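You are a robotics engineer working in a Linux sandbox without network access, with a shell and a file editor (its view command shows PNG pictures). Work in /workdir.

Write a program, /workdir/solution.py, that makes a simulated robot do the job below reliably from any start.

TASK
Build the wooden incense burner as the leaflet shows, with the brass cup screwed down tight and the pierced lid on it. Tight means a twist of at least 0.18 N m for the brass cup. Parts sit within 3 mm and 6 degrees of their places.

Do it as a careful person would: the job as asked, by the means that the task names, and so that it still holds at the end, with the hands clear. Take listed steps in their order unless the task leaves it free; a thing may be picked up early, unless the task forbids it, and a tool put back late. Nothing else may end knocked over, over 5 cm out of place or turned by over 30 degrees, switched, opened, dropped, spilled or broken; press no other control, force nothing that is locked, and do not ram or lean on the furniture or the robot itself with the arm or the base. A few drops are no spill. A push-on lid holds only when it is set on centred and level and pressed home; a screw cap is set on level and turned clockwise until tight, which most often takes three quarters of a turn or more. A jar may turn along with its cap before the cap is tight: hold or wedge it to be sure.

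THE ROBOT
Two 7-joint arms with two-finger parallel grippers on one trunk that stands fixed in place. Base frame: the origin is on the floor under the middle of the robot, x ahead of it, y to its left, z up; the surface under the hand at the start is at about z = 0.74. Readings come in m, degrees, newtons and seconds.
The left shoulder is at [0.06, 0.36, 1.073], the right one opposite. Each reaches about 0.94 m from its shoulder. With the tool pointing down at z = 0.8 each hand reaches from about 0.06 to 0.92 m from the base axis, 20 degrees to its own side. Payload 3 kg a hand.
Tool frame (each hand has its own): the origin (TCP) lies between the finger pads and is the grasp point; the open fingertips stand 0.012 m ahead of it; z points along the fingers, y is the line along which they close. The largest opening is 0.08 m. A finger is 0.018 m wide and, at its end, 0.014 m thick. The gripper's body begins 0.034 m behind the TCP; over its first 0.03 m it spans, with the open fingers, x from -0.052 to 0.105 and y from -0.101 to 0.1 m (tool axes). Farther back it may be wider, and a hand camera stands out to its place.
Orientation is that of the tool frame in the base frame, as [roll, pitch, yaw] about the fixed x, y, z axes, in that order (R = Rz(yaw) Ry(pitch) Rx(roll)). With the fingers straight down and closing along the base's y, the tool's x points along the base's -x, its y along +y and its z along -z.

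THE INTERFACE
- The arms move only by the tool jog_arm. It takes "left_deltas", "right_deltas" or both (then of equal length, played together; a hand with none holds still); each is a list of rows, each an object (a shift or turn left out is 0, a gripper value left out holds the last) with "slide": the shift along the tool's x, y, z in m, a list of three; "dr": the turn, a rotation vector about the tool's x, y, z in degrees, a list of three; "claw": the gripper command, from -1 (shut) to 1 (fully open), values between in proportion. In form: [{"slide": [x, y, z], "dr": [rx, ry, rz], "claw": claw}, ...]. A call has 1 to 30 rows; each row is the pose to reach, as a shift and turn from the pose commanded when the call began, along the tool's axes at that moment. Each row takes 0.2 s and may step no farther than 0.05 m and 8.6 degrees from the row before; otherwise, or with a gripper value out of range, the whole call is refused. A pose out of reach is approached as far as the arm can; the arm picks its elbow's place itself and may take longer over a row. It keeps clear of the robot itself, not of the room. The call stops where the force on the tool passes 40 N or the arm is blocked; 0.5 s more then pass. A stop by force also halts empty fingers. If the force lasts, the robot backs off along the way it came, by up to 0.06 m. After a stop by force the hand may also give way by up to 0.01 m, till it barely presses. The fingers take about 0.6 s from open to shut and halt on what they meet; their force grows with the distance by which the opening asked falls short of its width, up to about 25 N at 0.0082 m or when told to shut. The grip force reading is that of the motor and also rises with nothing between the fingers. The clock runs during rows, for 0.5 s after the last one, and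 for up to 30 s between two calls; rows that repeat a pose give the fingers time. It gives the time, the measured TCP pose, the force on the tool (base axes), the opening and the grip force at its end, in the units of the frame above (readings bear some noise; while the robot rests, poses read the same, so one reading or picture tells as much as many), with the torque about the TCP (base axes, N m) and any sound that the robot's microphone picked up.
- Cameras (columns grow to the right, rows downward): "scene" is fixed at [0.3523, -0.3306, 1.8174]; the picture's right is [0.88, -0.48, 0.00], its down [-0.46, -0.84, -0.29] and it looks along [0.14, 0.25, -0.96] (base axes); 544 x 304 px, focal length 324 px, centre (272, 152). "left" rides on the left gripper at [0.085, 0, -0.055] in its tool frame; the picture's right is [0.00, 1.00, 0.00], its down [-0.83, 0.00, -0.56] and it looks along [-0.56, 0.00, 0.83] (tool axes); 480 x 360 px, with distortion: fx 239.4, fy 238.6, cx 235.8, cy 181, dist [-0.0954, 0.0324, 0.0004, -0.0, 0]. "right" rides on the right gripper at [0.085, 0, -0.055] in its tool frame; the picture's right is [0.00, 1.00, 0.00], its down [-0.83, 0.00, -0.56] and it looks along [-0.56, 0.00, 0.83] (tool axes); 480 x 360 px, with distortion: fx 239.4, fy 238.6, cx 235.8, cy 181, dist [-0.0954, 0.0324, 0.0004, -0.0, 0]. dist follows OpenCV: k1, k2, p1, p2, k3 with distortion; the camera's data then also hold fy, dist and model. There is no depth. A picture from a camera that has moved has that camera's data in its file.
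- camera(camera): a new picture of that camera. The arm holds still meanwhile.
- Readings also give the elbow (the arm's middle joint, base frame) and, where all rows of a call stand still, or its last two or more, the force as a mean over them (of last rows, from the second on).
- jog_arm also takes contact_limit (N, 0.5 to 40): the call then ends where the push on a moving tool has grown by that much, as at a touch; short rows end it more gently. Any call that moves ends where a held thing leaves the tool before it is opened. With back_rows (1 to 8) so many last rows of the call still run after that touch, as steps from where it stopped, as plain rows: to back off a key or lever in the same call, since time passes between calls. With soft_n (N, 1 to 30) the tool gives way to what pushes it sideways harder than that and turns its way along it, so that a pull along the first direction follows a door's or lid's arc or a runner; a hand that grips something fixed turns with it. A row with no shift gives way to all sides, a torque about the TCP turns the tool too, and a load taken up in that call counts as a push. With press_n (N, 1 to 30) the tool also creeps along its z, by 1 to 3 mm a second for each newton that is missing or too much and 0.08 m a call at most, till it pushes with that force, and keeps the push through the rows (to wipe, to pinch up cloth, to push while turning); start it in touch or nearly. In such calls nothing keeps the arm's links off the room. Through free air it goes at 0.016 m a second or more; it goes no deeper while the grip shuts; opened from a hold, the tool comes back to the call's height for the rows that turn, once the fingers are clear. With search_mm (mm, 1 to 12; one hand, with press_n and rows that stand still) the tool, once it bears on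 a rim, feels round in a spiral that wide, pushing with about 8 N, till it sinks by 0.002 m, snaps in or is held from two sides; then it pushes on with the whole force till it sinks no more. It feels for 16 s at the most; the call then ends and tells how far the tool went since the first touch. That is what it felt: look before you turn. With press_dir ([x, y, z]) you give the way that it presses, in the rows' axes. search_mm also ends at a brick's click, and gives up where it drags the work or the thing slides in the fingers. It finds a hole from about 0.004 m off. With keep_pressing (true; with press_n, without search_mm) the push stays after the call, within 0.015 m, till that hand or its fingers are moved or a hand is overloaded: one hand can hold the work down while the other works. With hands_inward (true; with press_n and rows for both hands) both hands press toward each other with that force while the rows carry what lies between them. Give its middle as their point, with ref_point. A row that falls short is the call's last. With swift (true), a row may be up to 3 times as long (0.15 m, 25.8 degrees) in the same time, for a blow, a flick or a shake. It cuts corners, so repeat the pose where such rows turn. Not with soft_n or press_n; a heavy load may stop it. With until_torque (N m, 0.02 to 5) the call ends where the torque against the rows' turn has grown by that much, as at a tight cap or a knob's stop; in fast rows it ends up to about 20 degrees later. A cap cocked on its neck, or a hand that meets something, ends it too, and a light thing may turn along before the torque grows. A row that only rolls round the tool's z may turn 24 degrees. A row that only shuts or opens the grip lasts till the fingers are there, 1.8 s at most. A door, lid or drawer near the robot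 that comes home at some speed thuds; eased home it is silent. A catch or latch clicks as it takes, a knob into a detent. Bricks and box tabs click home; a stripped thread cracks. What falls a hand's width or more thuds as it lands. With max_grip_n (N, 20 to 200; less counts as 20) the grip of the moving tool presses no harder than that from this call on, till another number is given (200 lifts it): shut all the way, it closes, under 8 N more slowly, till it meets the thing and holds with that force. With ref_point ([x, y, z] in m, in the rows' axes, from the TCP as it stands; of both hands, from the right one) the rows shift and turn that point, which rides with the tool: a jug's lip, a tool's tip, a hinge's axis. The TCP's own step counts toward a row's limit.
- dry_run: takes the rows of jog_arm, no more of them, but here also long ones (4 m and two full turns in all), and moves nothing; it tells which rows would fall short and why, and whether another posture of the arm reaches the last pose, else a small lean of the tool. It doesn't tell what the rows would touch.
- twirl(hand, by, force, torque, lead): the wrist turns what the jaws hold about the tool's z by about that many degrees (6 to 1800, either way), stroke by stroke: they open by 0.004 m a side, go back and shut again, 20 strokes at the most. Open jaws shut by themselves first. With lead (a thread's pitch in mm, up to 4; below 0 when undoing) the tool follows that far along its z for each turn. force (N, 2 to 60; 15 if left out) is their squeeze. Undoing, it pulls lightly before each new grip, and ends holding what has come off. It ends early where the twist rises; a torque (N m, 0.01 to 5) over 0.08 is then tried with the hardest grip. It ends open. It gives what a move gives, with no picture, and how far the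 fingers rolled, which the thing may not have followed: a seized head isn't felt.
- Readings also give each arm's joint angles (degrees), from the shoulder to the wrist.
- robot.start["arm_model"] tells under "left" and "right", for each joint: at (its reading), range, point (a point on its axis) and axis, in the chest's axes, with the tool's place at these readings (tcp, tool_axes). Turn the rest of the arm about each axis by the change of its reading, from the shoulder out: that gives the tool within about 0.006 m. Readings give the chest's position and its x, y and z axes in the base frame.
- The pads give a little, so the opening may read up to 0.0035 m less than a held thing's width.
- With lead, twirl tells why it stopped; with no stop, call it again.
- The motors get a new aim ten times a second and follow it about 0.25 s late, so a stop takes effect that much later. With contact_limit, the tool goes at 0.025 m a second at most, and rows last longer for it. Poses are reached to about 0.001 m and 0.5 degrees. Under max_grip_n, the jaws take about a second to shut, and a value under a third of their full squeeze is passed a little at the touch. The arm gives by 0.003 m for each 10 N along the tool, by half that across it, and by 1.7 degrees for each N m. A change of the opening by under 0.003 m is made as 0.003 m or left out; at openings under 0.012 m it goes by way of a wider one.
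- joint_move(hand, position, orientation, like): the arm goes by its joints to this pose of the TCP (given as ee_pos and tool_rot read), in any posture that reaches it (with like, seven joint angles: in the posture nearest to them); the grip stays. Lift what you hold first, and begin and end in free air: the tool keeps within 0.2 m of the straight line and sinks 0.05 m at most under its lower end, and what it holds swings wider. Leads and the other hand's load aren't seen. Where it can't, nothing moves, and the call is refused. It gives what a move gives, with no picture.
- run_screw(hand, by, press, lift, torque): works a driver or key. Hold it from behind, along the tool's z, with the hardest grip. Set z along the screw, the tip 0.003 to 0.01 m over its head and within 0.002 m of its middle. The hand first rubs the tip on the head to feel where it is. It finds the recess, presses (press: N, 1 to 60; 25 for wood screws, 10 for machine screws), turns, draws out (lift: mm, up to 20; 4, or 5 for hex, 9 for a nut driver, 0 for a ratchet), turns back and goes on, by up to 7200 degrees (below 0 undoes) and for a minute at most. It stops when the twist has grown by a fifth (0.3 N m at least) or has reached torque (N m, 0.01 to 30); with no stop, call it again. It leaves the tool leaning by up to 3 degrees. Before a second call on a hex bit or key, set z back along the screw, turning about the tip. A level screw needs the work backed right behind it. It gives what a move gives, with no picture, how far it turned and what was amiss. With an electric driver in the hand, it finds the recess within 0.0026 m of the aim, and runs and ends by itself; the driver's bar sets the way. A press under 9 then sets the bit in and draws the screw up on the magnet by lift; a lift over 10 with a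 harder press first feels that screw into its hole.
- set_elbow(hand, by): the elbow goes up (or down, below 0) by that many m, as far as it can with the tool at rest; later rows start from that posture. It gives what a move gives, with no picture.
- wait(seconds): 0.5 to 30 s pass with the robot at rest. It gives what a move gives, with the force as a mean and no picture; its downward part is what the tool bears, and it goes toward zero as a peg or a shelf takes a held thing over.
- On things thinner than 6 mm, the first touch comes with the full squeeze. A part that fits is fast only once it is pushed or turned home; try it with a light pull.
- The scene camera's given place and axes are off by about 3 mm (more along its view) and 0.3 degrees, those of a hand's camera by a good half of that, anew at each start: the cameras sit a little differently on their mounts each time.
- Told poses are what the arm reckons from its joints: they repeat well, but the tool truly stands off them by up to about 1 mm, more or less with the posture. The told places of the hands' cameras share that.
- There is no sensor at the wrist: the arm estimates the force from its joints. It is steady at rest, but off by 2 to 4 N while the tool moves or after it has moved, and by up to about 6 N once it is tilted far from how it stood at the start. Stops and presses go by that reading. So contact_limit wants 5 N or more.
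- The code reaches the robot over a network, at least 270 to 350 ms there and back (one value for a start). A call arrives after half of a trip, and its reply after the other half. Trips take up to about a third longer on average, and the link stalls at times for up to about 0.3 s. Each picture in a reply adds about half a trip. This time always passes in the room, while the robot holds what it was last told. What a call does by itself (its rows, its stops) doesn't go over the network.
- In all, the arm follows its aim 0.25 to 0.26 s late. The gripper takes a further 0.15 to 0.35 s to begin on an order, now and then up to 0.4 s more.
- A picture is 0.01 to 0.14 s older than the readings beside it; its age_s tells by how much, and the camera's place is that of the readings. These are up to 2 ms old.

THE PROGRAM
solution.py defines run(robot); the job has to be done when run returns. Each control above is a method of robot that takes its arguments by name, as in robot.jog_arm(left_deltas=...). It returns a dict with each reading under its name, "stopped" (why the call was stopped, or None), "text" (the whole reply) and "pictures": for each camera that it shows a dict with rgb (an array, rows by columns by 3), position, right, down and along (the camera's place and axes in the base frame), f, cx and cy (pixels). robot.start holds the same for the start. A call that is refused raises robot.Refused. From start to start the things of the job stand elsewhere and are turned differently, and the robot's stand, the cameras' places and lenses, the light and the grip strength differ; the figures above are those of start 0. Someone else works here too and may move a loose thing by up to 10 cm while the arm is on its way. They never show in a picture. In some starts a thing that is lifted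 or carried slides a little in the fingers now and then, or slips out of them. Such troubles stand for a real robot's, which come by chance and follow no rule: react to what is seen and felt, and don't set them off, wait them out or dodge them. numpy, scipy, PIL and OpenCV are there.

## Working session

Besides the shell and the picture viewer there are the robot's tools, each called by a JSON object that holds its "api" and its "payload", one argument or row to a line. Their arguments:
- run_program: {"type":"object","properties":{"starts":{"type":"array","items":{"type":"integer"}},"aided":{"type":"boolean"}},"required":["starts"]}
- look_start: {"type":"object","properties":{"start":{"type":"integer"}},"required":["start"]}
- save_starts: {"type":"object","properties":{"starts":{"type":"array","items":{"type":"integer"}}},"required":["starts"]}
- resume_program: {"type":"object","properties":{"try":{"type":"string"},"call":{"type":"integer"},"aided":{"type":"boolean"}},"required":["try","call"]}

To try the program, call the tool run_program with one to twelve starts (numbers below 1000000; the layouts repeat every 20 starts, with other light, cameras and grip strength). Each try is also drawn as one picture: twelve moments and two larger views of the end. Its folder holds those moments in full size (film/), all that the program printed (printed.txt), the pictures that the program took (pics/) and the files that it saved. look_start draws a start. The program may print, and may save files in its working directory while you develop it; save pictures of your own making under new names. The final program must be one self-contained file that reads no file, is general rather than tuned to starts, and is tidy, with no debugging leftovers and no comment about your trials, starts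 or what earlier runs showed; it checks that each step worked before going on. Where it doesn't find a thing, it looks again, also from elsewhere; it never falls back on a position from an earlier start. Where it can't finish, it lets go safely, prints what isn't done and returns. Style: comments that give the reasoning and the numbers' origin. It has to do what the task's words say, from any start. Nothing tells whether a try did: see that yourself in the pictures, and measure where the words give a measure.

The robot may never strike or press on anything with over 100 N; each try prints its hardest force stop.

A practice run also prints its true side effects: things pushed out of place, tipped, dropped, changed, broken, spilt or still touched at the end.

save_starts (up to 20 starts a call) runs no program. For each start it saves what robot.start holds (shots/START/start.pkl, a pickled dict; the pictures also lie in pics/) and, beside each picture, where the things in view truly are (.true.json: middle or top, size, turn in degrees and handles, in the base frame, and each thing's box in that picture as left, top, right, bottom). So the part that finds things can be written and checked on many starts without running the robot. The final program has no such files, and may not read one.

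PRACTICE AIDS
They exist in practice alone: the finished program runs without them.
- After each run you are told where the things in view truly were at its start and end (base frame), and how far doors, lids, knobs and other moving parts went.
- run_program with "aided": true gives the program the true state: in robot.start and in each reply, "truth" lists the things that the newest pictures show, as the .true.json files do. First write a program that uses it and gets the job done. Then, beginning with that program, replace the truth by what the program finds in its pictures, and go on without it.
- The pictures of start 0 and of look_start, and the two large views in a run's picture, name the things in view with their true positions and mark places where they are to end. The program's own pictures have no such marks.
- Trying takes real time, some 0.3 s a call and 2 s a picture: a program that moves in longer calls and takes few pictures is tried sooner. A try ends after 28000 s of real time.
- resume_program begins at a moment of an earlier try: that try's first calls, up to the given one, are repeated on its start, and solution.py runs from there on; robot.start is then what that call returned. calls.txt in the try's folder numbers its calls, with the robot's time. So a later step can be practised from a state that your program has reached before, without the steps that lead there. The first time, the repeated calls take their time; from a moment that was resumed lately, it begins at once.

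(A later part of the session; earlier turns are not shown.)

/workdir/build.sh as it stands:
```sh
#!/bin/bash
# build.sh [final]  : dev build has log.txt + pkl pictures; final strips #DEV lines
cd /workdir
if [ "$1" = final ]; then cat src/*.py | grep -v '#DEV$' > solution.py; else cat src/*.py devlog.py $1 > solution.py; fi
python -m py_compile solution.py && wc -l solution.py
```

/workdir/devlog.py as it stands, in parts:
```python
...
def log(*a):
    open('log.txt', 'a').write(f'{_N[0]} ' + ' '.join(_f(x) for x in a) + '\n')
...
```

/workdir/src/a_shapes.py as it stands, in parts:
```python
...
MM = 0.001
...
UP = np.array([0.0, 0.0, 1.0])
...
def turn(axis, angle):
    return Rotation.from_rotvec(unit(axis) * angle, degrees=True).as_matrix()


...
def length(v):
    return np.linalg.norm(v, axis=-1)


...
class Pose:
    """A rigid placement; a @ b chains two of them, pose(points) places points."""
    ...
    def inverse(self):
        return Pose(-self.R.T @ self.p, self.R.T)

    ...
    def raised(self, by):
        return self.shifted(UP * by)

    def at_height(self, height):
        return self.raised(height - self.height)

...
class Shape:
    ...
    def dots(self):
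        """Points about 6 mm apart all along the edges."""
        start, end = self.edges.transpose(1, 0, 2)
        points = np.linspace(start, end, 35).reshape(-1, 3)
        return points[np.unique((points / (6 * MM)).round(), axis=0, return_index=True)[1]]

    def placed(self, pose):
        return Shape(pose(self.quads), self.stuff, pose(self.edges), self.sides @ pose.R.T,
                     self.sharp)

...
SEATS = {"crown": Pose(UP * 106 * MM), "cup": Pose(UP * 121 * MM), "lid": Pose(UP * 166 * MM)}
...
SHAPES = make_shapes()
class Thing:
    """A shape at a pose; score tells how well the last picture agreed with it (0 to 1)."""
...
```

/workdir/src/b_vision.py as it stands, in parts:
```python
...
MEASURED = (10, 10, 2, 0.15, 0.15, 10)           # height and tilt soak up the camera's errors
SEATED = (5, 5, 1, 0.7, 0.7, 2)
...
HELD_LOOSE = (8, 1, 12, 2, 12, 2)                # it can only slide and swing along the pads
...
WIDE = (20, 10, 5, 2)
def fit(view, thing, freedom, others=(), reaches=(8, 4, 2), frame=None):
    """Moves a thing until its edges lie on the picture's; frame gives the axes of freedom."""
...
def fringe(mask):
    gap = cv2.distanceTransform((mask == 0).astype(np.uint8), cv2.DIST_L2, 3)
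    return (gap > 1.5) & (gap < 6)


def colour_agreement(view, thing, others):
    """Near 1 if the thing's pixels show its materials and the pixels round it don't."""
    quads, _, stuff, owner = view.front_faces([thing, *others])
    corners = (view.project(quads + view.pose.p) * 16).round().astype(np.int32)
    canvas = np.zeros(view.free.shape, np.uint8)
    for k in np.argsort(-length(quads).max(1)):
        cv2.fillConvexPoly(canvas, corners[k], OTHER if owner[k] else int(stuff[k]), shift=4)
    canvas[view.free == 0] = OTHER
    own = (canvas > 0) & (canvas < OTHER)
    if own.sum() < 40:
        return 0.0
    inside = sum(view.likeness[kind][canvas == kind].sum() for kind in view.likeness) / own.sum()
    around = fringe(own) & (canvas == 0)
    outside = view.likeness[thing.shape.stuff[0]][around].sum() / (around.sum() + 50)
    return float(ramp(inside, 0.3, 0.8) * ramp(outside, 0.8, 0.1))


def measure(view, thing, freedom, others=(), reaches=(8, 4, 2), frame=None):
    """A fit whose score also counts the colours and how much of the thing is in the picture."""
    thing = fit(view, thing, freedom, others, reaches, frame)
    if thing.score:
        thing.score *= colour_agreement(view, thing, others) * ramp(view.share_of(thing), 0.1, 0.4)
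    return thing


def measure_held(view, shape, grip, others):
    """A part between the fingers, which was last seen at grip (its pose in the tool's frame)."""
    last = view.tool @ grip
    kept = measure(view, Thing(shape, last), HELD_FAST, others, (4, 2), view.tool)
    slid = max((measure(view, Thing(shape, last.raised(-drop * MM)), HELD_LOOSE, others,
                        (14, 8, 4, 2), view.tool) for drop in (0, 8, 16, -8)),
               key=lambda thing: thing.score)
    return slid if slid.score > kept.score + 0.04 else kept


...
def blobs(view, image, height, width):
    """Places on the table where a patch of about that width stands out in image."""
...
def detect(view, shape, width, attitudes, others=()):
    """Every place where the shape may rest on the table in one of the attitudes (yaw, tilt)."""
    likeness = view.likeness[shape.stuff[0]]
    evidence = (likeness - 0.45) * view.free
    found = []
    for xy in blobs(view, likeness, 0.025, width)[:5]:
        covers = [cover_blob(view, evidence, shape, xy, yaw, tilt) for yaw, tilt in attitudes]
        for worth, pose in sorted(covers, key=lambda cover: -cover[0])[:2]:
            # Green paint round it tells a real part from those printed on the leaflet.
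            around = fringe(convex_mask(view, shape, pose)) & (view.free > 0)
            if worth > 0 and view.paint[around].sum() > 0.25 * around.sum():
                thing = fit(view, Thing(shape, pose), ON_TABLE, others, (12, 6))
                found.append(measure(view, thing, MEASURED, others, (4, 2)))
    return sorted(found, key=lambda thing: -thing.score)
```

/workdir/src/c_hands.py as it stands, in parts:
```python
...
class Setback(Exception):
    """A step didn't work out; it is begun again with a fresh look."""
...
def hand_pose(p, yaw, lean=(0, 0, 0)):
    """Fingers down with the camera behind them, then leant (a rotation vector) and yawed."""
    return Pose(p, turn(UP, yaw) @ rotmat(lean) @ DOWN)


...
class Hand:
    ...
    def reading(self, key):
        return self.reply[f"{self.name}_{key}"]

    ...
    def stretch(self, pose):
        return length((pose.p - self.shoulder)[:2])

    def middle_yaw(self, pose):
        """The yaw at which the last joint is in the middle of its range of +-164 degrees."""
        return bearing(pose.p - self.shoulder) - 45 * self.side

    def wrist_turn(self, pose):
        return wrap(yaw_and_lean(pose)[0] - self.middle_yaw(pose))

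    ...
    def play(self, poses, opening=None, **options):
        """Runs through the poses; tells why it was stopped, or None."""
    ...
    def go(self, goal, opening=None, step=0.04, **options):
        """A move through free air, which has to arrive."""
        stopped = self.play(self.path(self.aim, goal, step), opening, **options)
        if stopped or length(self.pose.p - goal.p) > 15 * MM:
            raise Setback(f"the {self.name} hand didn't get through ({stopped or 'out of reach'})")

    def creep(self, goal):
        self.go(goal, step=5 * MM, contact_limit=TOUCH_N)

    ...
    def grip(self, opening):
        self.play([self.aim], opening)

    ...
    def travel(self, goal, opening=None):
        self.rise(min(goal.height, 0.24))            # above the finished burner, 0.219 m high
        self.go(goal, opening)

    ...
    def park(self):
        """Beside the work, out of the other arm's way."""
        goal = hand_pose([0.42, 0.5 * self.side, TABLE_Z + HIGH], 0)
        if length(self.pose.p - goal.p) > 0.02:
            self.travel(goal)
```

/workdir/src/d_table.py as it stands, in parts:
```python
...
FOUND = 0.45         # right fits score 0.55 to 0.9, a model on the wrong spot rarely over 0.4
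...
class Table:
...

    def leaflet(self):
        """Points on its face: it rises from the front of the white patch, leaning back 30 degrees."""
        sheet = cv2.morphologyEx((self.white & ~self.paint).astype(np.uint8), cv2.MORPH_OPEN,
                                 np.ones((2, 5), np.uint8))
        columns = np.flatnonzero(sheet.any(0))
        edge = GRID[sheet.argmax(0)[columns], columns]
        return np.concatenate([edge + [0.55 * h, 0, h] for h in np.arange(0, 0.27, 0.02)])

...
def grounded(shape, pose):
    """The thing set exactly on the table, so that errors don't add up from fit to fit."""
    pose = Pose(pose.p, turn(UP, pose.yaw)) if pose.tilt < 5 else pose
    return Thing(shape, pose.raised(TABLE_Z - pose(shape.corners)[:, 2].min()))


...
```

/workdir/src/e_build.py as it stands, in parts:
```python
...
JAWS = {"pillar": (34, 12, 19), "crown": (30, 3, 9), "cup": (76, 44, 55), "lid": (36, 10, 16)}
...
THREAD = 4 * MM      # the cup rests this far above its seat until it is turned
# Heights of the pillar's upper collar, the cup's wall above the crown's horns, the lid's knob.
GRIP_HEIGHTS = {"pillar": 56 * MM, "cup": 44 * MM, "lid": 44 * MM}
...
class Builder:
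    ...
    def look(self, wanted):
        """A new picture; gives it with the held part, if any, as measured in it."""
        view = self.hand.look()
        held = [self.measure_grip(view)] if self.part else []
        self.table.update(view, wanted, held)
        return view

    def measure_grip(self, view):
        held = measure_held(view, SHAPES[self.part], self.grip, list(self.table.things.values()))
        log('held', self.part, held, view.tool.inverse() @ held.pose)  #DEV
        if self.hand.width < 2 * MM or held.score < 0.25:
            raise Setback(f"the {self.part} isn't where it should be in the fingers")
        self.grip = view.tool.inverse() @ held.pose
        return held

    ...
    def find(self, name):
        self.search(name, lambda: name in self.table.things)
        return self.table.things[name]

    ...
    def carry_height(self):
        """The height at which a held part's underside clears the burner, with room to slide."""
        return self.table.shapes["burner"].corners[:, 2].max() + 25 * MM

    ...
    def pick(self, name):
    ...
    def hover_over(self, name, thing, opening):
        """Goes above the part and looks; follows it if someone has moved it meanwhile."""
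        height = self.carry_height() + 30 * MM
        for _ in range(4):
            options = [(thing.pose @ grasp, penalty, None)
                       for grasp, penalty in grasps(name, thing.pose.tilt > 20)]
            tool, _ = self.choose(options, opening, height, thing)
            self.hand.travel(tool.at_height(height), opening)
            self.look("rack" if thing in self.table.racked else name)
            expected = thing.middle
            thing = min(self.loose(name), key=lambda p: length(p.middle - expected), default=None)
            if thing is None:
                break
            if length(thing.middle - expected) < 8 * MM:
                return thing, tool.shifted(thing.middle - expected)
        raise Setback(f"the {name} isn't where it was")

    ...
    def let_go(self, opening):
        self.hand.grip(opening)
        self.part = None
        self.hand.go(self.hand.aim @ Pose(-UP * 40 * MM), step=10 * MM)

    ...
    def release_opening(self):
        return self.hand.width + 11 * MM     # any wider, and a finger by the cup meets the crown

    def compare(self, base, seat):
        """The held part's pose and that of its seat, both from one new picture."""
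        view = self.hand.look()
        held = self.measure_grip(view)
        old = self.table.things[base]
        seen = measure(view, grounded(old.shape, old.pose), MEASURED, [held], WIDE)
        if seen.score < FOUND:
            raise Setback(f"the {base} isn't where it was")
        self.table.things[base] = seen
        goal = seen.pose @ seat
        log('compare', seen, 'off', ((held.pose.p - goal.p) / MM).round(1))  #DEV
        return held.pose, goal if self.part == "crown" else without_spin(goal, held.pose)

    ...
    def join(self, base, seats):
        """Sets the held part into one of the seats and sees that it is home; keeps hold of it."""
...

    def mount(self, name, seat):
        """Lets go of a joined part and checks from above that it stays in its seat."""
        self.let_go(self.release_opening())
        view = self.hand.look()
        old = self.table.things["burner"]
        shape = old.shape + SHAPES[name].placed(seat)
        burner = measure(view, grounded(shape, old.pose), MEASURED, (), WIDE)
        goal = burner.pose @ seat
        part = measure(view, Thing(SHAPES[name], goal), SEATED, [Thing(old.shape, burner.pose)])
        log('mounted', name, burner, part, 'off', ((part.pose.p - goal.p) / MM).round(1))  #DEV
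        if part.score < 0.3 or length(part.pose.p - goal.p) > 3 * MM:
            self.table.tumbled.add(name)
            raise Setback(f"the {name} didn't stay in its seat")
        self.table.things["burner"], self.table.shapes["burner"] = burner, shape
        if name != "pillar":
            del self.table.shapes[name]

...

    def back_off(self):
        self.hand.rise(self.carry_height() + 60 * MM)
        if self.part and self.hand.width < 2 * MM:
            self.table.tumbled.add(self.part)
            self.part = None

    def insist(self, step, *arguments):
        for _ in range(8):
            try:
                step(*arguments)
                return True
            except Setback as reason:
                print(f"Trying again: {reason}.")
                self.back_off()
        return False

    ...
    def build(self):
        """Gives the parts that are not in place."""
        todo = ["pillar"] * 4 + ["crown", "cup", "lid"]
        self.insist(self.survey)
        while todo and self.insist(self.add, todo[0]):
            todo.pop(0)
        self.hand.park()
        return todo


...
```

View /workdir/v/a.png

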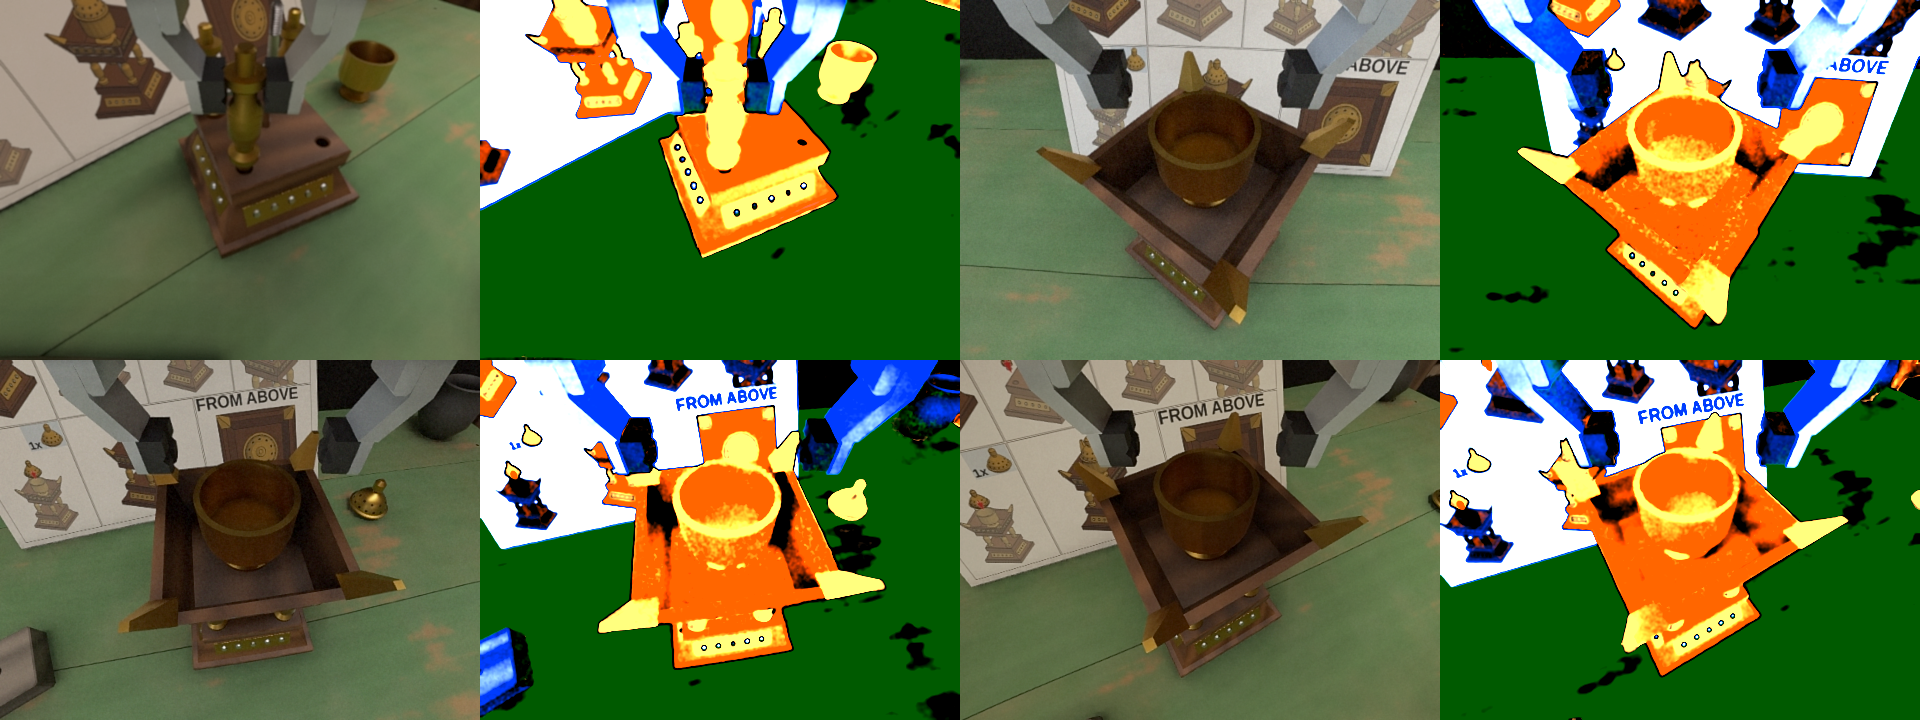

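```bash
cd /workdir && python - <<'E'
s=open('src/b_vision.py').read()
s=s.replace('''    around = fringe(own) & (canvas == 0)
    outside = view.likeness[thing.shape.stuff[0]][around].sum() / (around.sum() + 50)
''','''    outside = (view.likeness[thing.shape.stuff[0]] * (canvas == 0))[fringe(own)].mean()
''')
s=s.replace('''    kept = measure(view, Thing(shape, last)''','''    kept = fit(view, Thing(shape, last)''').replace('''    slid = max((measure(view, Thing(shape, last.raised(-drop * MM)), HELD_LOOSE, others,
                        (14''','''    slid = max((fit(view, Thing(shape, last.raised(-drop * MM)), HELD_LOOSE, others,
                    (14''')
s=s.replace("blobs(view, likeness, 0.025, width)","blobs(view, likeness, min(shape.dots[:, 2].mean(), width), width)")
open('src/b_vision.py','w').write(s)

s=open('src/d_table.py').read()
s=s.replace('''    def leaflet(self):''','''    def refit(self, view, name, others=()):
        """Measures a thing close up that may have turned on the spot; None if it isn't there."""
        old = grounded(self.shapes[name], self.things[name].pose)
        for angle in (0, -12, -24, 12, -36, 24, -48, 36):
            start = Thing(old.shape, old.pose @ Pose(R=turn(UP, angle)))
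            seen = measure(view, start, MEASURED, others, WIDE)
            if seen.score > FOUND:
                self.things[name] = seen
                return seen
        return None

    def leaflet(self):''')
open('src/d_table.py','w').write(s)

s=open('src/e_build.py').read()
s=s.replace('''        old = self.table.things[base]
        seen = measure(view, grounded(old.shape, old.pose), MEASURED, [held], WIDE)
        if seen.score < FOUND:
            raise Setback(f"the {base} isn't where it was")
        self.table.things[base] = seen
''','''        seen = self.table.refit(view, base, [held])
        if not seen:
            raise Setback(f"the {base} isn't where it was")
''').replace('held.score < 0.25','held.score < 0.35')
a=s.index('    def mount(');b=s.index('    def back_off')
s=s[:a]+'''    def sits(self, name, seat):
        """Whether the part is in that seat of the burner; in doubt, looks from other sides too."""
        hand = self.hand
        for turned_by in (None, 50 * hand.side, -10 * hand.side):
            if turned_by is not None:
                over = (self.table.things["burner"].pose @ seat).at_height(self.carry_height() + 0.07)
                hand.travel(hand_pose(over.p, hand.middle_yaw(over) + turned_by))
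            view = hand.look()
            expected = Thing(SHAPES[name], self.table.things["burner"].pose @ seat)
            burner = self.table.refit(view, "burner", [expected])
            if burner:
                goal = burner.pose @ seat
                part = fit(view, Thing(SHAPES[name], goal), SEATED, [burner])
                log('sits', name, burner, part, 'off', ((part.pose.p - goal.p) / MM).round(1))  #DEV
                if part.score > 0.4 and length(part.pose.p - goal.p) < 2.5 * MM:
                    return True
        return False

    def confirm(self, name, seat):
        """Lets go of a joined part and, if it stays in its seat, counts it as of the burner."""
        self.let_go(self.release_opening())
        if not self.sits(name, seat):
            self.table.tumbled.add(name)
            raise Setback(f"the {name} didn't stay in its seat")
        self.table.add_to_burner(name, seat)

    # ------------------------------------------------------------ screwing

    def twist(self, angle):
        """Turns the cup clockwise, pressing down; gives the torque against the turn."""
        hand = self.hand
        axis = Pose((hand.aim @ self.grip).p)
        steps = np.linspace(0, -angle, int(np.ceil(angle / 8)) + 1)[1:]
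        poses = [axis @ Pose(R=turn(UP, step)) @ axis.inverse() @ hand.aim for step in steps]
        stopped = hand.play(poses, press_n=HOLD_DOWN_N, press_dir=(-hand.aim.R[2]).tolist())
        if stopped:
            raise Setback(f"the cup couldn't be turned ({stopped})")
        return hand.reading("moment")[2]

    def stroke_start(self, pose):
        """The grip on the mounted cup, with the wrist wound back for a stroke of 240 degrees."""
        centre = pose.at_height(SEATS["cup"].p[2] + 46 * MM)
        return hand_pose(centre.p, self.hand.middle_yaw(centre) + 122)

    def reach_for_cup(self):
        hand = self.hand
        for _ in range(3):
            tool = self.stroke_start(self.find("burner").pose)
            hand.travel(tool.raised(45 * MM), CUP_OPENING)
            self.look("burner")
            seen = self.stroke_start(self.find("burner").pose)
            if length(seen.p - tool.p) < 4 * MM and length(hand.pose.p - tool.p) < 0.05:
                hand.creep(seen)
                return
        raise Setback("the burner isn't where it was")

    def tighten(self):
        """Turns the cup until it resists with 0.3 N m: the 0.18 asked plus the reading's error."""
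        hand = self.hand
        self.reach_for_cup()
        hand.grip(0)
        self.grip = Pose()
        free = []        # the readings while it turns freely give the torque's zero
        while len(free) < 8 * 12:                    # twice the thread's four turns
            if hand.wrist_turn(hand.pose) < -95:
                hand.grip(CUP_OPENING)
                hand.go(self.stroke_start(hand.pose))
                hand.grip(0)
            if hand.width < JAWS["cup"][1] * MM:
                raise Setback("the fingers didn't close on the cup")
            torque = self.twist(30)
            log('tw', len(free), torque, hand.pose, hand.reading('wrist_force'))  #DEV
            # One reading is off by up to 0.15 N m, so the mean of eight more has to bear it out.
            zero = np.median(free) if len(free) > 5 else 0.1
            if torque < zero + 0.22:
                free.append(torque)
            elif np.mean([self.twist(2) for _ in range(8)]) > zero + 0.3:
                self.confirm("cup", SEATS["cup"])
                return
            else:
                free.append(zero)
        raise Setback("the cup doesn't get tight")

    # ------------------------------------------------------------ the leaflet's steps

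    def add(self, name):
        if not self.part:
            self.pick(name)
        # The far holes first, so that no pillar stands between the camera and the next.
        pose = self.table.things["burner"].pose if "burner" in self.table.things else Pose()
        seat = SEATS.get(name) or max(self.holes, key=lambda hole: self.hand.stretch(pose @ hole))
        self.join("burner", [seat])
        if name == "cup":
            self.part = None                         # from now on it must not be lifted
            self.twist(20)
            self.let_go(CUP_OPENING)
            del self.table.shapes["cup"]
            return
        self.confirm(name, seat)
        if name == "pillar":
            self.holes.remove(seat)

'''+s[b:]
s=s.replace('''    def back_off(self):
        self.hand.rise''','''    def back_off(self):
        if not self.part:
            self.hand.grip(min(self.release_opening(), 0.08))
        self.hand.rise''')
a=s.index('        todo = ["pillar"]');b=s.index('        self.hand.park()\n        return todo')
s=s[:a]+'''        steps = [(f"{name} put on", self.add, name) for name in ["pillar"] * 4 + ["crown", "cup", "lid"]]
        steps.insert(-1, ("cup screwed tight", self.tighten))
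        self.insist(self.survey)
        while steps and self.insist(*steps[0][1:]):
            steps.pop(0)
        todo = [step[0] for step in steps]
'''+s[b:]
s=s.replace('''# Heights of the pillar's''','''CUP_OPENING = 63 * MM    # any wider, and a finger beside the mounted cup meets the crown
HOLD_DOWN_N = 9      # so pressed, the burner only turns along at about 0.5 N m; unpressed at 0.2
# Heights of the pillar's''').replace("+ 11 * MM     # any wider, and a finger by the cup meets the crown","+ 11 * MM")
s=s.replace("for _ in range(8):\n            try","for _ in range(4):\n            try")
open('src/e_build.py','w').write(s)
s=open('src/d_table.py').read()
s=s.replace('''    def leaflet(self):''','''    def add_to_burner(self, name, seat):
        self.shapes["burner"] += SHAPES[name].placed(seat)
        self.things["burner"].shape = self.shapes["burner"]
        if name != "pillar":
            self.shapes.pop(name, None)

    def leaflet(self):''')
open('src/d_table.py','w').write(s)
E
./build.sh
```

```text
1284 solution.py
```

{"api": "run_program", "payload": {
  "starts": [40,42,44,45,46,47,49,51,52,55]
}}

```text
start 40: the program ran to its end; ended at 475 s after 283 calls; force stops 0; side effects: none; picture: runs/018_start40/film.png
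truly, at the start (base frame, m): burner foot middle [0.532, -0.096, 0.806], turned 93.0 degrees; brass pillar middle [0.559, 0.22, 0.791], turned -124.0 degrees; brass pillar middle [0.533, 0.182, 0.791], turned -124.0 degrees; brass pillar middle [0.508, 0.144, 0.791], turned -124.0 degrees; brass pillar middle [0.482, 0.105, 0.791], turned -124.0 degrees; burner crown middle [0.662, -0.283, 0.77], turned -142.0 degrees; pierced lid middle [0.436, -0.282, 0.766], turned -97.0 degrees; brass cup middle [0.576, -0.483, 0.766], turned 106.0 degrees; pillar rack middle [0.521, 0.163, 0.753], turned -124.0 degrees; leaflet middle [0.872, 0.05, 0.873], turned -85.0 degrees
truly, at the end (base frame, m): burner foot middle [0.534, -0.094, 0.806], turned 89.0 degrees; brass pillar middle [0.507, -0.066, 0.821], turned -116.0 degrees; brass pillar middle [0.506, -0.121, 0.821], turned -168.0 degrees; brass pillar middle [0.562, -0.122, 0.821], turned -118.0 degrees; brass pillar middle [0.563, -0.067, 0.821], turned -160.0 degrees; burner crown middle [0.534, -0.094, 0.876], turned 180.0 degrees; pierced lid middle [0.534, -0.094, 0.932], turned -158.0 degrees; brass cup middle [0.534, -0.094, 0.887], turned 140.0 degrees
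50 Trying again: the pillar didn't go home.
150 Trying again: the cup isn't where it was.
283 The incense burner is built.

start 42: the program ran to its end; ended at 200 s after 110 calls; force stops 0; side effects: pillar rack tipped; burner pillar on the floor; picture: runs/018_start42/film.png
truly, at the start (base frame, m): burner foot middle [0.642, 0.001, 0.806], turned 160.0 degrees; brass pillar middle [0.639, 0.33, 0.791], turned -99.0 degrees; brass pillar middle [0.632, 0.284, 0.791], turned -99.0 degrees; brass pillar middle [0.624, 0.239, 0.791], turned -99.0 degrees; brass pillar middle [0.617, 0.193, 0.791], turned -99.0 degrees; burner crown middle [0.388, -0.008, 0.77], turned 9.0 degrees; pierced lid middle [0.628, -0.382, 0.766], turned -83.0 degrees; brass cup middle [0.64, -0.239, 0.766], turned -143.0 degrees; pillar rack middle [0.628, 0.261, 0.753], turned -99.0 degrees; leaflet middle [0.874, -0.093, 0.873], turned -90.0 degrees
truly, at the end (base frame, m): burner foot middle [0.642, 0.001, 0.806], turned 160.0 degrees; brass pillar middle [0.541, 0.239, 0.749], turned 146.0 degrees; brass pillar middle [0.678, 0.018, 0.821], turned -143.0 degrees; brass pillar middle [0.658, -0.034, 0.821], turned -98.0 degrees; burner crown middle [0.388, -0.008, 0.77], turned 9.0 degrees; pierced lid middle [0.628, -0.382, 0.766], turned -83.0 degrees; brass cup middle [0.64, -0.239, 0.766], turned -143.0 degrees; pillar rack middle [0.566, 0.179, 0.77], turned -98.0 degrees
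62 Trying again: the pillar slipped out of the fingers.
66 Trying again: the pillar isn't where it was.
88 Trying again: the pillar is nowhere to be seen.
108 Trying again: the pillar is nowhere to be seen.
110 Not done: pillar put on, pillar put on, crown put on, cup put on, cup screwed tight, lid put on.

start 44: the program ran to its end; ended at 496 s after 288 calls; force stops 0; side effects: none; picture: runs/018_start44/film.png
truly, at the start (base frame, m): burner foot middle [0.627, 0.072, 0.806], turned 21.0 degrees; brass pillar middle [0.532, 0.339, 0.791], turned -82.0 degrees; brass pillar middle [0.538, 0.294, 0.791], turned -82.0 degrees; brass pillar middle [0.545, 0.248, 0.791], turned -82.0 degrees; brass pillar middle [0.552, 0.203, 0.791], turned -82.0 degrees; burner crown middle [0.649, -0.152, 0.77], turned 97.0 degrees; pierced lid middle [0.402, -0.091, 0.766], turned 109.0 degrees; brass cup middle [0.654, -0.32, 0.766], turned -40.0 degrees; pillar rack middle [0.542, 0.271, 0.753], turned -82.0 degrees; leaflet middle [0.899, 0.028, 0.873], turned -87.0 degrees
truly, at the end (base frame, m): burner foot middle [0.629, 0.075, 0.806], turned 7.0 degrees; burner crown middle [0.629, 0.075, 0.877], turned 97.0 degrees; pierced lid middle [0.63, 0.075, 0.933], turned 118.0 degrees; brass cup middle [0.629, 0.075, 0.887], turned -37.0 degrees; pillar rack middle [0.542, 0.271, 0.753], turned -82.0 degrees
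60 Trying again: the pillar slipped out of the fingers.
119 Trying again: the crown isn't where it was.
124 Trying again: the crown isn't where it was.
288 The incense burner is built.

start 45: the program ran to its end; ended at 477 s after 270 calls; force stops 0; side effects: none; picture: runs/018_start45/film.png
truly, at the start (base frame, m): burner foot middle [0.52, 0.033, 0.806], turned 152.0 degrees; brass pillar middle [0.66, 0.332, 0.791], turned -94.0 degrees; brass pillar middle [0.656, 0.286, 0.791], turned -94.0 degrees; brass pillar middle [0.653, 0.24, 0.791], turned -94.0 degrees; brass pillar middle [0.65, 0.194, 0.791], turned -94.0 degrees; burner crown middle [0.636, -0.223, 0.77], turned 86.0 degrees; pierced lid middle [0.66, -0.098, 0.766], turned 96.0 degrees; brass cup middle [0.649, 0.042, 0.766], turned 94.0 degrees; pillar rack middle [0.655, 0.263, 0.753], turned -94.0 degrees; leaflet middle [0.837, 0.129, 0.873], turned -97.0 degrees
truly, at the end (base frame, m): burner foot middle [0.523, 0.031, 0.806], turned 147.0 degrees; brass pillar middle [0.562, 0.04, 0.821], turned -109.0 degrees; brass pillar middle [0.532, -0.007, 0.821], turned -110.0 degrees; burner crown middle [0.523, 0.032, 0.876], turned 148.0 degrees; pierced lid middle [0.524, 0.032, 0.932], turned 135.0 degrees; brass cup middle [0.523, 0.031, 0.887], turned 158.0 degrees; pillar rack middle [0.655, 0.263, 0.753], turned -94.0 degrees
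270 The incense burner is built.

start 46: the program ran to its end; ended at 142 s after 96 calls; force stops 0; side effects: burner pillar is still touched; picture: runs/018_start46/film.png
truly, at the start (base frame, m): burner foot middle [0.489, 0.129, 0.806], turned 159.0 degrees; brass pillar middle [0.643, 0.403, 0.791], turned -91.0 degrees; brass pillar middle [0.642, 0.357, 0.791], turned -91.0 degrees; brass pillar middle [0.641, 0.311, 0.791], turned -91.0 degrees; brass pillar middle [0.64, 0.265, 0.791], turned -91.0 degrees; burner crown middle [0.578, -0.109, 0.77], turned 136.0 degrees; pierced lid middle [0.434, -0.281, 0.766], turned 33.0 degrees; brass cup middle [0.753, -0.148, 0.766], turned -170.0 degrees; pillar rack middle [0.642, 0.334, 0.753], turned -91.0 degrees; leaflet middle [0.869, 0.149, 0.873], turned -104.0 degrees
truly, at the end (base frame, m): burner foot middle [0.486, 0.131, 0.806], turned 160.0 degrees; brass pillar middle [0.643, 0.403, 0.791], turned -91.0 degrees; brass pillar middle [0.642, 0.357, 0.791], turned -91.0 degrees; brass pillar middle [0.415, 0.5, 0.998], turned -45.0 degrees; brass pillar middle [0.81, -0.105, 0.749], turned 60.0 degrees; burner crown middle [0.578, -0.109, 0.77], turned 136.0 degrees; pierced lid middle [0.434, -0.281, 0.766], turned 33.0 degrees; brass cup middle [0.754, -0.149, 0.766], turned -171.0 degrees; pillar rack middle [0.642, 0.334, 0.753], turned -91.0 degrees
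39 Trying again: the pillar didn't stay in its seat.
64 Trying again: the burner isn't where it was.
73 Trying again: the pillar didn't go home.
93 Trying again: the pillar didn't go home.
96 Not done: pillar put on, pillar put on, pillar put on, pillar put on, crown put on, cup put on, cup screwed tight, lid put on.

start 47: the program ran to its end; ended at 443 s after 242 calls; force stops 0; side effects: none; picture: runs/018_start47/film.png
truly, at the start (base frame, m): burner foot middle [0.531, 0.044, 0.806], turned 3.0 degrees; brass pillar middle [0.686, 0.344, 0.791], turned -98.0 degrees; brass pillar middle [0.679, 0.298, 0.791], turned -98.0 degrees; brass pillar middle [0.673, 0.253, 0.791], turned -98.0 degrees; brass pillar middle [0.667, 0.207, 0.791], turned -98.0 degrees; burner crown middle [0.573, -0.17, 0.77], turned 145.0 degrees; pierced lid middle [0.791, -0.333, 0.766], turned 12.0 degrees; brass cup middle [0.708, -0.193, 0.766], turned 121.0 degrees; pillar rack middle [0.676, 0.276, 0.753], turned -98.0 degrees; leaflet middle [0.899, -0.042, 0.873], turned -91.0 degrees
truly, at the end (base frame, m): burner foot middle [0.531, 0.053, 0.806], turned -4.0 degrees; brass pillar middle [0.505, 0.083, 0.821], turned -72.0 degrees; brass pillar middle [0.501, 0.027, 0.821], turned -36.0 degrees; brass pillar middle [0.561, 0.08, 0.821], turned -156.0 degrees; brass pillar middle [0.558, 0.023, 0.821], turned -130.0 degrees; burner crown middle [0.531, 0.053, 0.876], turned 177.0 degrees; pierced lid middle [0.532, 0.054, 0.933], turned 60.0 degrees; brass cup middle [0.531, 0.053, 0.887], turned 145.0 degrees; pillar rack middle [0.676, 0.276, 0.753], turned -98.0 degrees
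242 The incense burner is built.

start 49: the program ran to its end; ended at 493 s after 268 calls; force stops 0; side effects: none; picture: runs/018_start49/film.png
truly, at the start (base frame, m): burner foot middle [0.384, -0.058, 0.806], turned -105.0 degrees; brass pillar middle [0.552, 0.338, 0.791], turned -82.0 degrees; brass pillar middle [0.559, 0.292, 0.791], turned -82.0 degrees; brass pillar middle [0.565, 0.247, 0.791], turned -82.0 degrees; brass pillar middle [0.572, 0.201, 0.791], turned -82.0 degrees; burner crown middle [0.607, -0.112, 0.77], turned -75.0 degrees; pierced lid middle [0.616, -0.365, 0.766], turned 155.0 degrees; brass cup middle [0.524, -0.257, 0.766], turned -77.0 degrees; pillar rack middle [0.562, 0.27, 0.753], turned -82.0 degrees; leaflet middle [0.811, -0.032, 0.873], turned -85.0 degrees
truly, at the end (base frame, m): burner foot middle [0.385, -0.056, 0.806], turned -101.0 degrees; brass pillar middle [0.363, -0.023, 0.821], turned -93.0 degrees; brass pillar middle [0.352, -0.078, 0.821], turned -47.0 degrees; brass pillar middle [0.418, -0.034, 0.821], turned -137.0 degrees; brass pillar middle [0.407, -0.088, 0.821], turned -123.0 degrees; burner crown middle [0.385, -0.056, 0.876], turned -12.0 degrees; pierced lid middle [0.385, -0.057, 0.932], turned -155.0 degrees; brass cup middle [0.385, -0.056, 0.887], turned -94.0 degrees; pillar rack middle [0.562, 0.27, 0.753], turned -82.0 degrees
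268 The incense burner is built.

start 51: the program ran to its end; ended at 290 s after 167 calls; force stops 0; side effects: none; picture: runs/018_start51/film.png
truly, at the start (base frame, m): burner foot middle [0.64, 0.052, 0.806], turned -43.0 degrees; brass pillar middle [0.714, 0.331, 0.791], turned -86.0 degrees; brass pillar middle [0.718, 0.285, 0.791], turned -86.0 degrees; brass pillar middle [0.722, 0.239, 0.791], turned -86.0 degrees; brass pillar middle [0.725, 0.193, 0.791], turned -86.0 degrees; burner crown middle [0.574, -0.131, 0.77], turned -102.0 degrees; pierced lid middle [0.799, -0.399, 0.766], turned -174.0 degrees; brass cup middle [0.648, -0.272, 0.766], turned -17.0 degrees; pillar rack middle [0.72, 0.262, 0.753], turned -86.0 degrees
truly, at the end (base frame, m): burner foot middle [0.64, 0.052, 0.806], turned -43.0 degrees; brass pillar middle [0.714, 0.331, 0.791], turned -86.0 degrees; brass pillar middle [0.639, 0.091, 0.821], turned -120.0 degrees; brass pillar middle [0.68, 0.053, 0.821], turned -75.0 degrees; brass pillar middle [0.642, 0.012, 0.821], turned -121.0 degrees; burner crown middle [0.574, -0.131, 0.77], turned -102.0 degrees; pierced lid middle [0.799, -0.399, 0.766], turned -174.0 degrees; brass cup middle [0.648, -0.272, 0.766], turned -17.0 degrees
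30 Trying again: the burner isn't where it was.
105 Trying again: the pillar is nowhere to be seen.
125 Trying again: the pillar is nowhere to be seen.
145 Trying again: the pillar is nowhere to be seen.
165 Trying again: the pillar is nowhere to be seen.
167 Not done: pillar put on, crown put on, cup put on, cup screwed tight, lid put on.

start 52: the program crashed; ended at 389 s after 223 calls; force stops 0; side effects: none; picture: runs/018_start52/film.png
truly, at the start (base frame, m): burner foot middle [0.531, 0.079, 0.806], turned 76.0 degrees; brass pillar middle [0.629, 0.347, 0.791], turned -64.0 degrees; brass pillar middle [0.649, 0.306, 0.791], turned -64.0 degrees; brass pillar middle [0.669, 0.264, 0.791], turned -64.0 degrees; brass pillar middle [0.69, 0.223, 0.791], turned -64.0 degrees; burner crown middle [0.53, -0.191, 0.77], turned 127.0 degrees; pierced lid middle [0.659, -0.163, 0.766], turned 169.0 degrees; brass cup middle [0.565, -0.042, 0.766], turned -89.0 degrees; pillar rack middle [0.659, 0.285, 0.753], turned -64.0 degrees
truly, at the end (base frame, m): burner foot middle [0.532, 0.08, 0.806], turned 58.0 degrees; brass pillar middle [0.524, 0.119, 0.821], turned -95.0 degrees; brass pillar middle [0.494, 0.071, 0.821], turned 160.0 degrees; brass pillar middle [0.571, 0.089, 0.821], turned -125.0 degrees; brass pillar middle [0.541, 0.042, 0.821], turned -150.0 degrees; burner crown middle [0.532, 0.08, 0.877], turned 148.0 degrees; pierced lid middle [0.659, -0.163, 0.766], turned 169.0 degrees; brass cup middle [0.532, 0.08, 0.887], turned -81.0 degrees; pillar rack middle [0.659, 0.285, 0.753], turned -64.0 degrees; leaflet middle [0.86, 0.151, 0.873], turned -87.0 degrees
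Traceback (most recent call last):
  File "solution.py", line 1276, in run
    _run(_Spy(robot))
    ~~~~^^^^^^^^^^^^^
  File "solution.py", line 1237, in run
    todo = Builder(robot).build()
  File "solution.py", line 1229, in build
    while steps and self.insist(*steps[0][1:]):
                    ~~~~~~~~~~~^^^^^^^^^^^^^^^
  File "solution.py", line 1213, in insist
    step(*arguments)
    ~~~~^^^^^^^^^^^^
  File "solution.py", line 1166, in tighten
    hand.go(self.stroke_start(hand.pose))
    ~~~~~~~^^^^^^^^^^^^^^^^^^^^^^^^^^^^^^
  File "solution.py", line 704, in go
    stopped = self.play(self.path(self.aim, goal, step), opening, **options)
  File "solution.py", line 689, in play
    self.reply = self.robot.jog_arm(**self.rows(part, opening), **options)
                 ~~~~~~~~~~~~~~~~~~^^^^^^^^^^^^^^^^^^^^^^^^^^^^^^^^^^^^^^^
  File "solution.py", line 1255, in f
    o = getattr(s._r, n)(**k); s.truth = o.get('truth')
Refused: row 1 steps farther than a row can; nothing moved

start 55: the program ran to its end; ended at 503 s after 288 calls; force stops 1, the hardest at 40 N; side effects: none; picture: runs/018_start55/film.png
truly, at the start (base frame, m): burner foot middle [0.662, -0.049, 0.806], turned 155.0 degrees; brass pillar middle [0.439, 0.163, 0.791], turned -65.0 degrees; brass pillar middle [0.458, 0.121, 0.791], turned -65.0 degrees; brass pillar middle [0.477, 0.079, 0.791], turned -65.0 degrees; brass pillar middle [0.496, 0.038, 0.791], turned -65.0 degrees; burner crown middle [0.649, -0.247, 0.77], turned -103.0 degrees; pierced lid middle [0.522, -0.407, 0.766], turned -146.0 degrees; brass cup middle [0.672, -0.413, 0.766], turned -67.0 degrees; pillar rack middle [0.467, 0.1, 0.753], turned -65.0 degrees; leaflet middle [0.877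, -0.139, 0.873], turned -92.0 degrees
truly, at the end (base frame, m): burner foot middle [0.67, -0.046, 0.806], turned 121.0 degrees; brass pillar middle [0.66, -0.084, 0.821], turned 0.0 degrees; brass pillar middle [0.708, -0.055, 0.821], turned -120.0 degrees; burner crown middle [0.67, -0.046, 0.876], turned -59.0 degrees; pierced lid middle [0.67, -0.045, 0.933], turned -61.0 degrees; brass cup middle [0.67, -0.046, 0.887], turned -34.0 degrees
222 Trying again: the right hand didn't get through (stopped in row 20 (right hand): the force on the tool passed its limit at 40 N (the readings are from after the stop); the commanded pose is now the measured one).
288 The incense burner is built.
```

```bash
cd /workdir && ls && ls runs | tail -30 && wc -l src/*.py && cat build.sh devlog.py
```

```text
__pycache__
aided.py
base.py
build.sh
cal1.py
cal2.py
cal3.py
cal4.py
cams.pkl
dev.py
devlog.py
geo.py
lay.py
mont.py
pics
runs
shots
solution.py
src
start0
t1.py
t2.py
t3.py
t4.py
t5.py
t6.py
t7.py
t8.py
t9.py
v
x1.py
006_start17
007_start17
008_start17
009_start17
010_start17
011_start17
012_start0
012_start1
012_start10
012_start16
012_start3
012_start8
013_start0
014_start21
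015_start21
016_start21
017_start21
017_start28
017_start33
017_start39
018_start40
018_start42
018_start44
018_start45
018_start46
018_start47
018_start49
018_start51
018_start52
018_start55
  252 src/a_shapes.py
  331 src/b_vision.py
  158 src/c_hands.py
  108 src/d_table.py
  389 src/e_build.py
 1238 total
#!/bin/bash
# build.sh [final]  : dev build has log.txt + pkl pictures; final strips #DEV lines
cd /workdir
if [ "$1" = final ]; then cat src/*.py | grep -v '#DEV$' > solution.py; else cat src/*.py devlog.py $1 > solution.py; fi
python -m py_compile solution.py && wc -l solution.py


# DEV ONLY
import pickle as _pk
_N = [0, 0]
def _f(x):
    if isinstance(x, Thing): return _f(x.pose) + f's{x.score:.2f}'
    if isinstance(x, Pose): return '(%.1f %.1f %.1f y%.1f t%.1f)' % (*(x.p / MM), x.yaw, min(x.tilt, 180 - x.tilt) if x.tilt > 150 else x.tilt)
    return str(x)
def log(*a):
    open('log.txt', 'a').write(f'{_N[0]} ' + ' '.join(_f(x) for x in a) + '\n')
class _Spy:
    def __init__(s, r): s._r = r; s.start = r.start; s.Refused = r.Refused; s.truth = None
    def __getattr__(s, n):
        def f(**k):
            _N[0] += 1
            o = getattr(s._r, n)(**k); s.truth = o.get('truth')
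            ex = [l[:150] for l in o['text'].split('\n') if l.startswith(('heard', 'stopped')) and 'changed by as much' not in l or 'fall short' in l]
            if ex: log('  >>', n, *ex)
            return o
        return f
_view_of = Hand.view_of
def _vo(s, pic):
    v = _view_of(s, pic)
    _pk.dump({'pic': pic, 'cam': s.name, 'truth': s.robot.truth, 'me': np.median(s.mount_errors, axis=0), 'last': {k: x for k, x in s.reply.items() if k != 'pictures'}}, open(f'{_N[0]:03d}{s.name[0]}.pkl', 'wb'))
    return v
Hand.view_of = _vo
_update = Table.update
def _up(s, view, wanted=None, held=()):
    old = dict(s.things); _update(s, view, wanted, held)
    log('table', wanted, *[f'{n}{_f(t)}' if t is not old.get(n) else n for n, t in s.things.items()], 'racked', [round(float(p.score), 2) for p in s.racked])
Table.update = _up
_run = run
_print = print
def print(*a):
    log('PRINT', *a); _print(_N[0], *a)
def run(robot):
    _run(_Spy(robot))
def resume(robot, n, pose, part=None, grip=None):
    robot.start = dict(robot.wait(seconds=0.5)); robot.start['pictures'] = {h: robot.camera(camera=h)['pictures'][h] for h in ('left', 'right')}
    robot.start['arm_model'] = {'left': {'point': [[.06, .36, 0]]}, 'right': {'point': [[.06, -.36, 0]]}}
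    b = Builder(_Spy(robot)); sh = SHAPES['foot']
    for s in PILLAR_SEATS: sh = sh + SHAPES['pillar'].placed(s)
    for m in ['crown', 'cup', 'lid'][:n]: sh = sh + SHAPES[m].placed(SEATS[m]); del b.table.shapes[m]
    b.table.shapes['burner'] = sh; b.table.things['burner'] = Thing(sh, pose, 0.8); b.part, b.grip = part, grip
    return b
```

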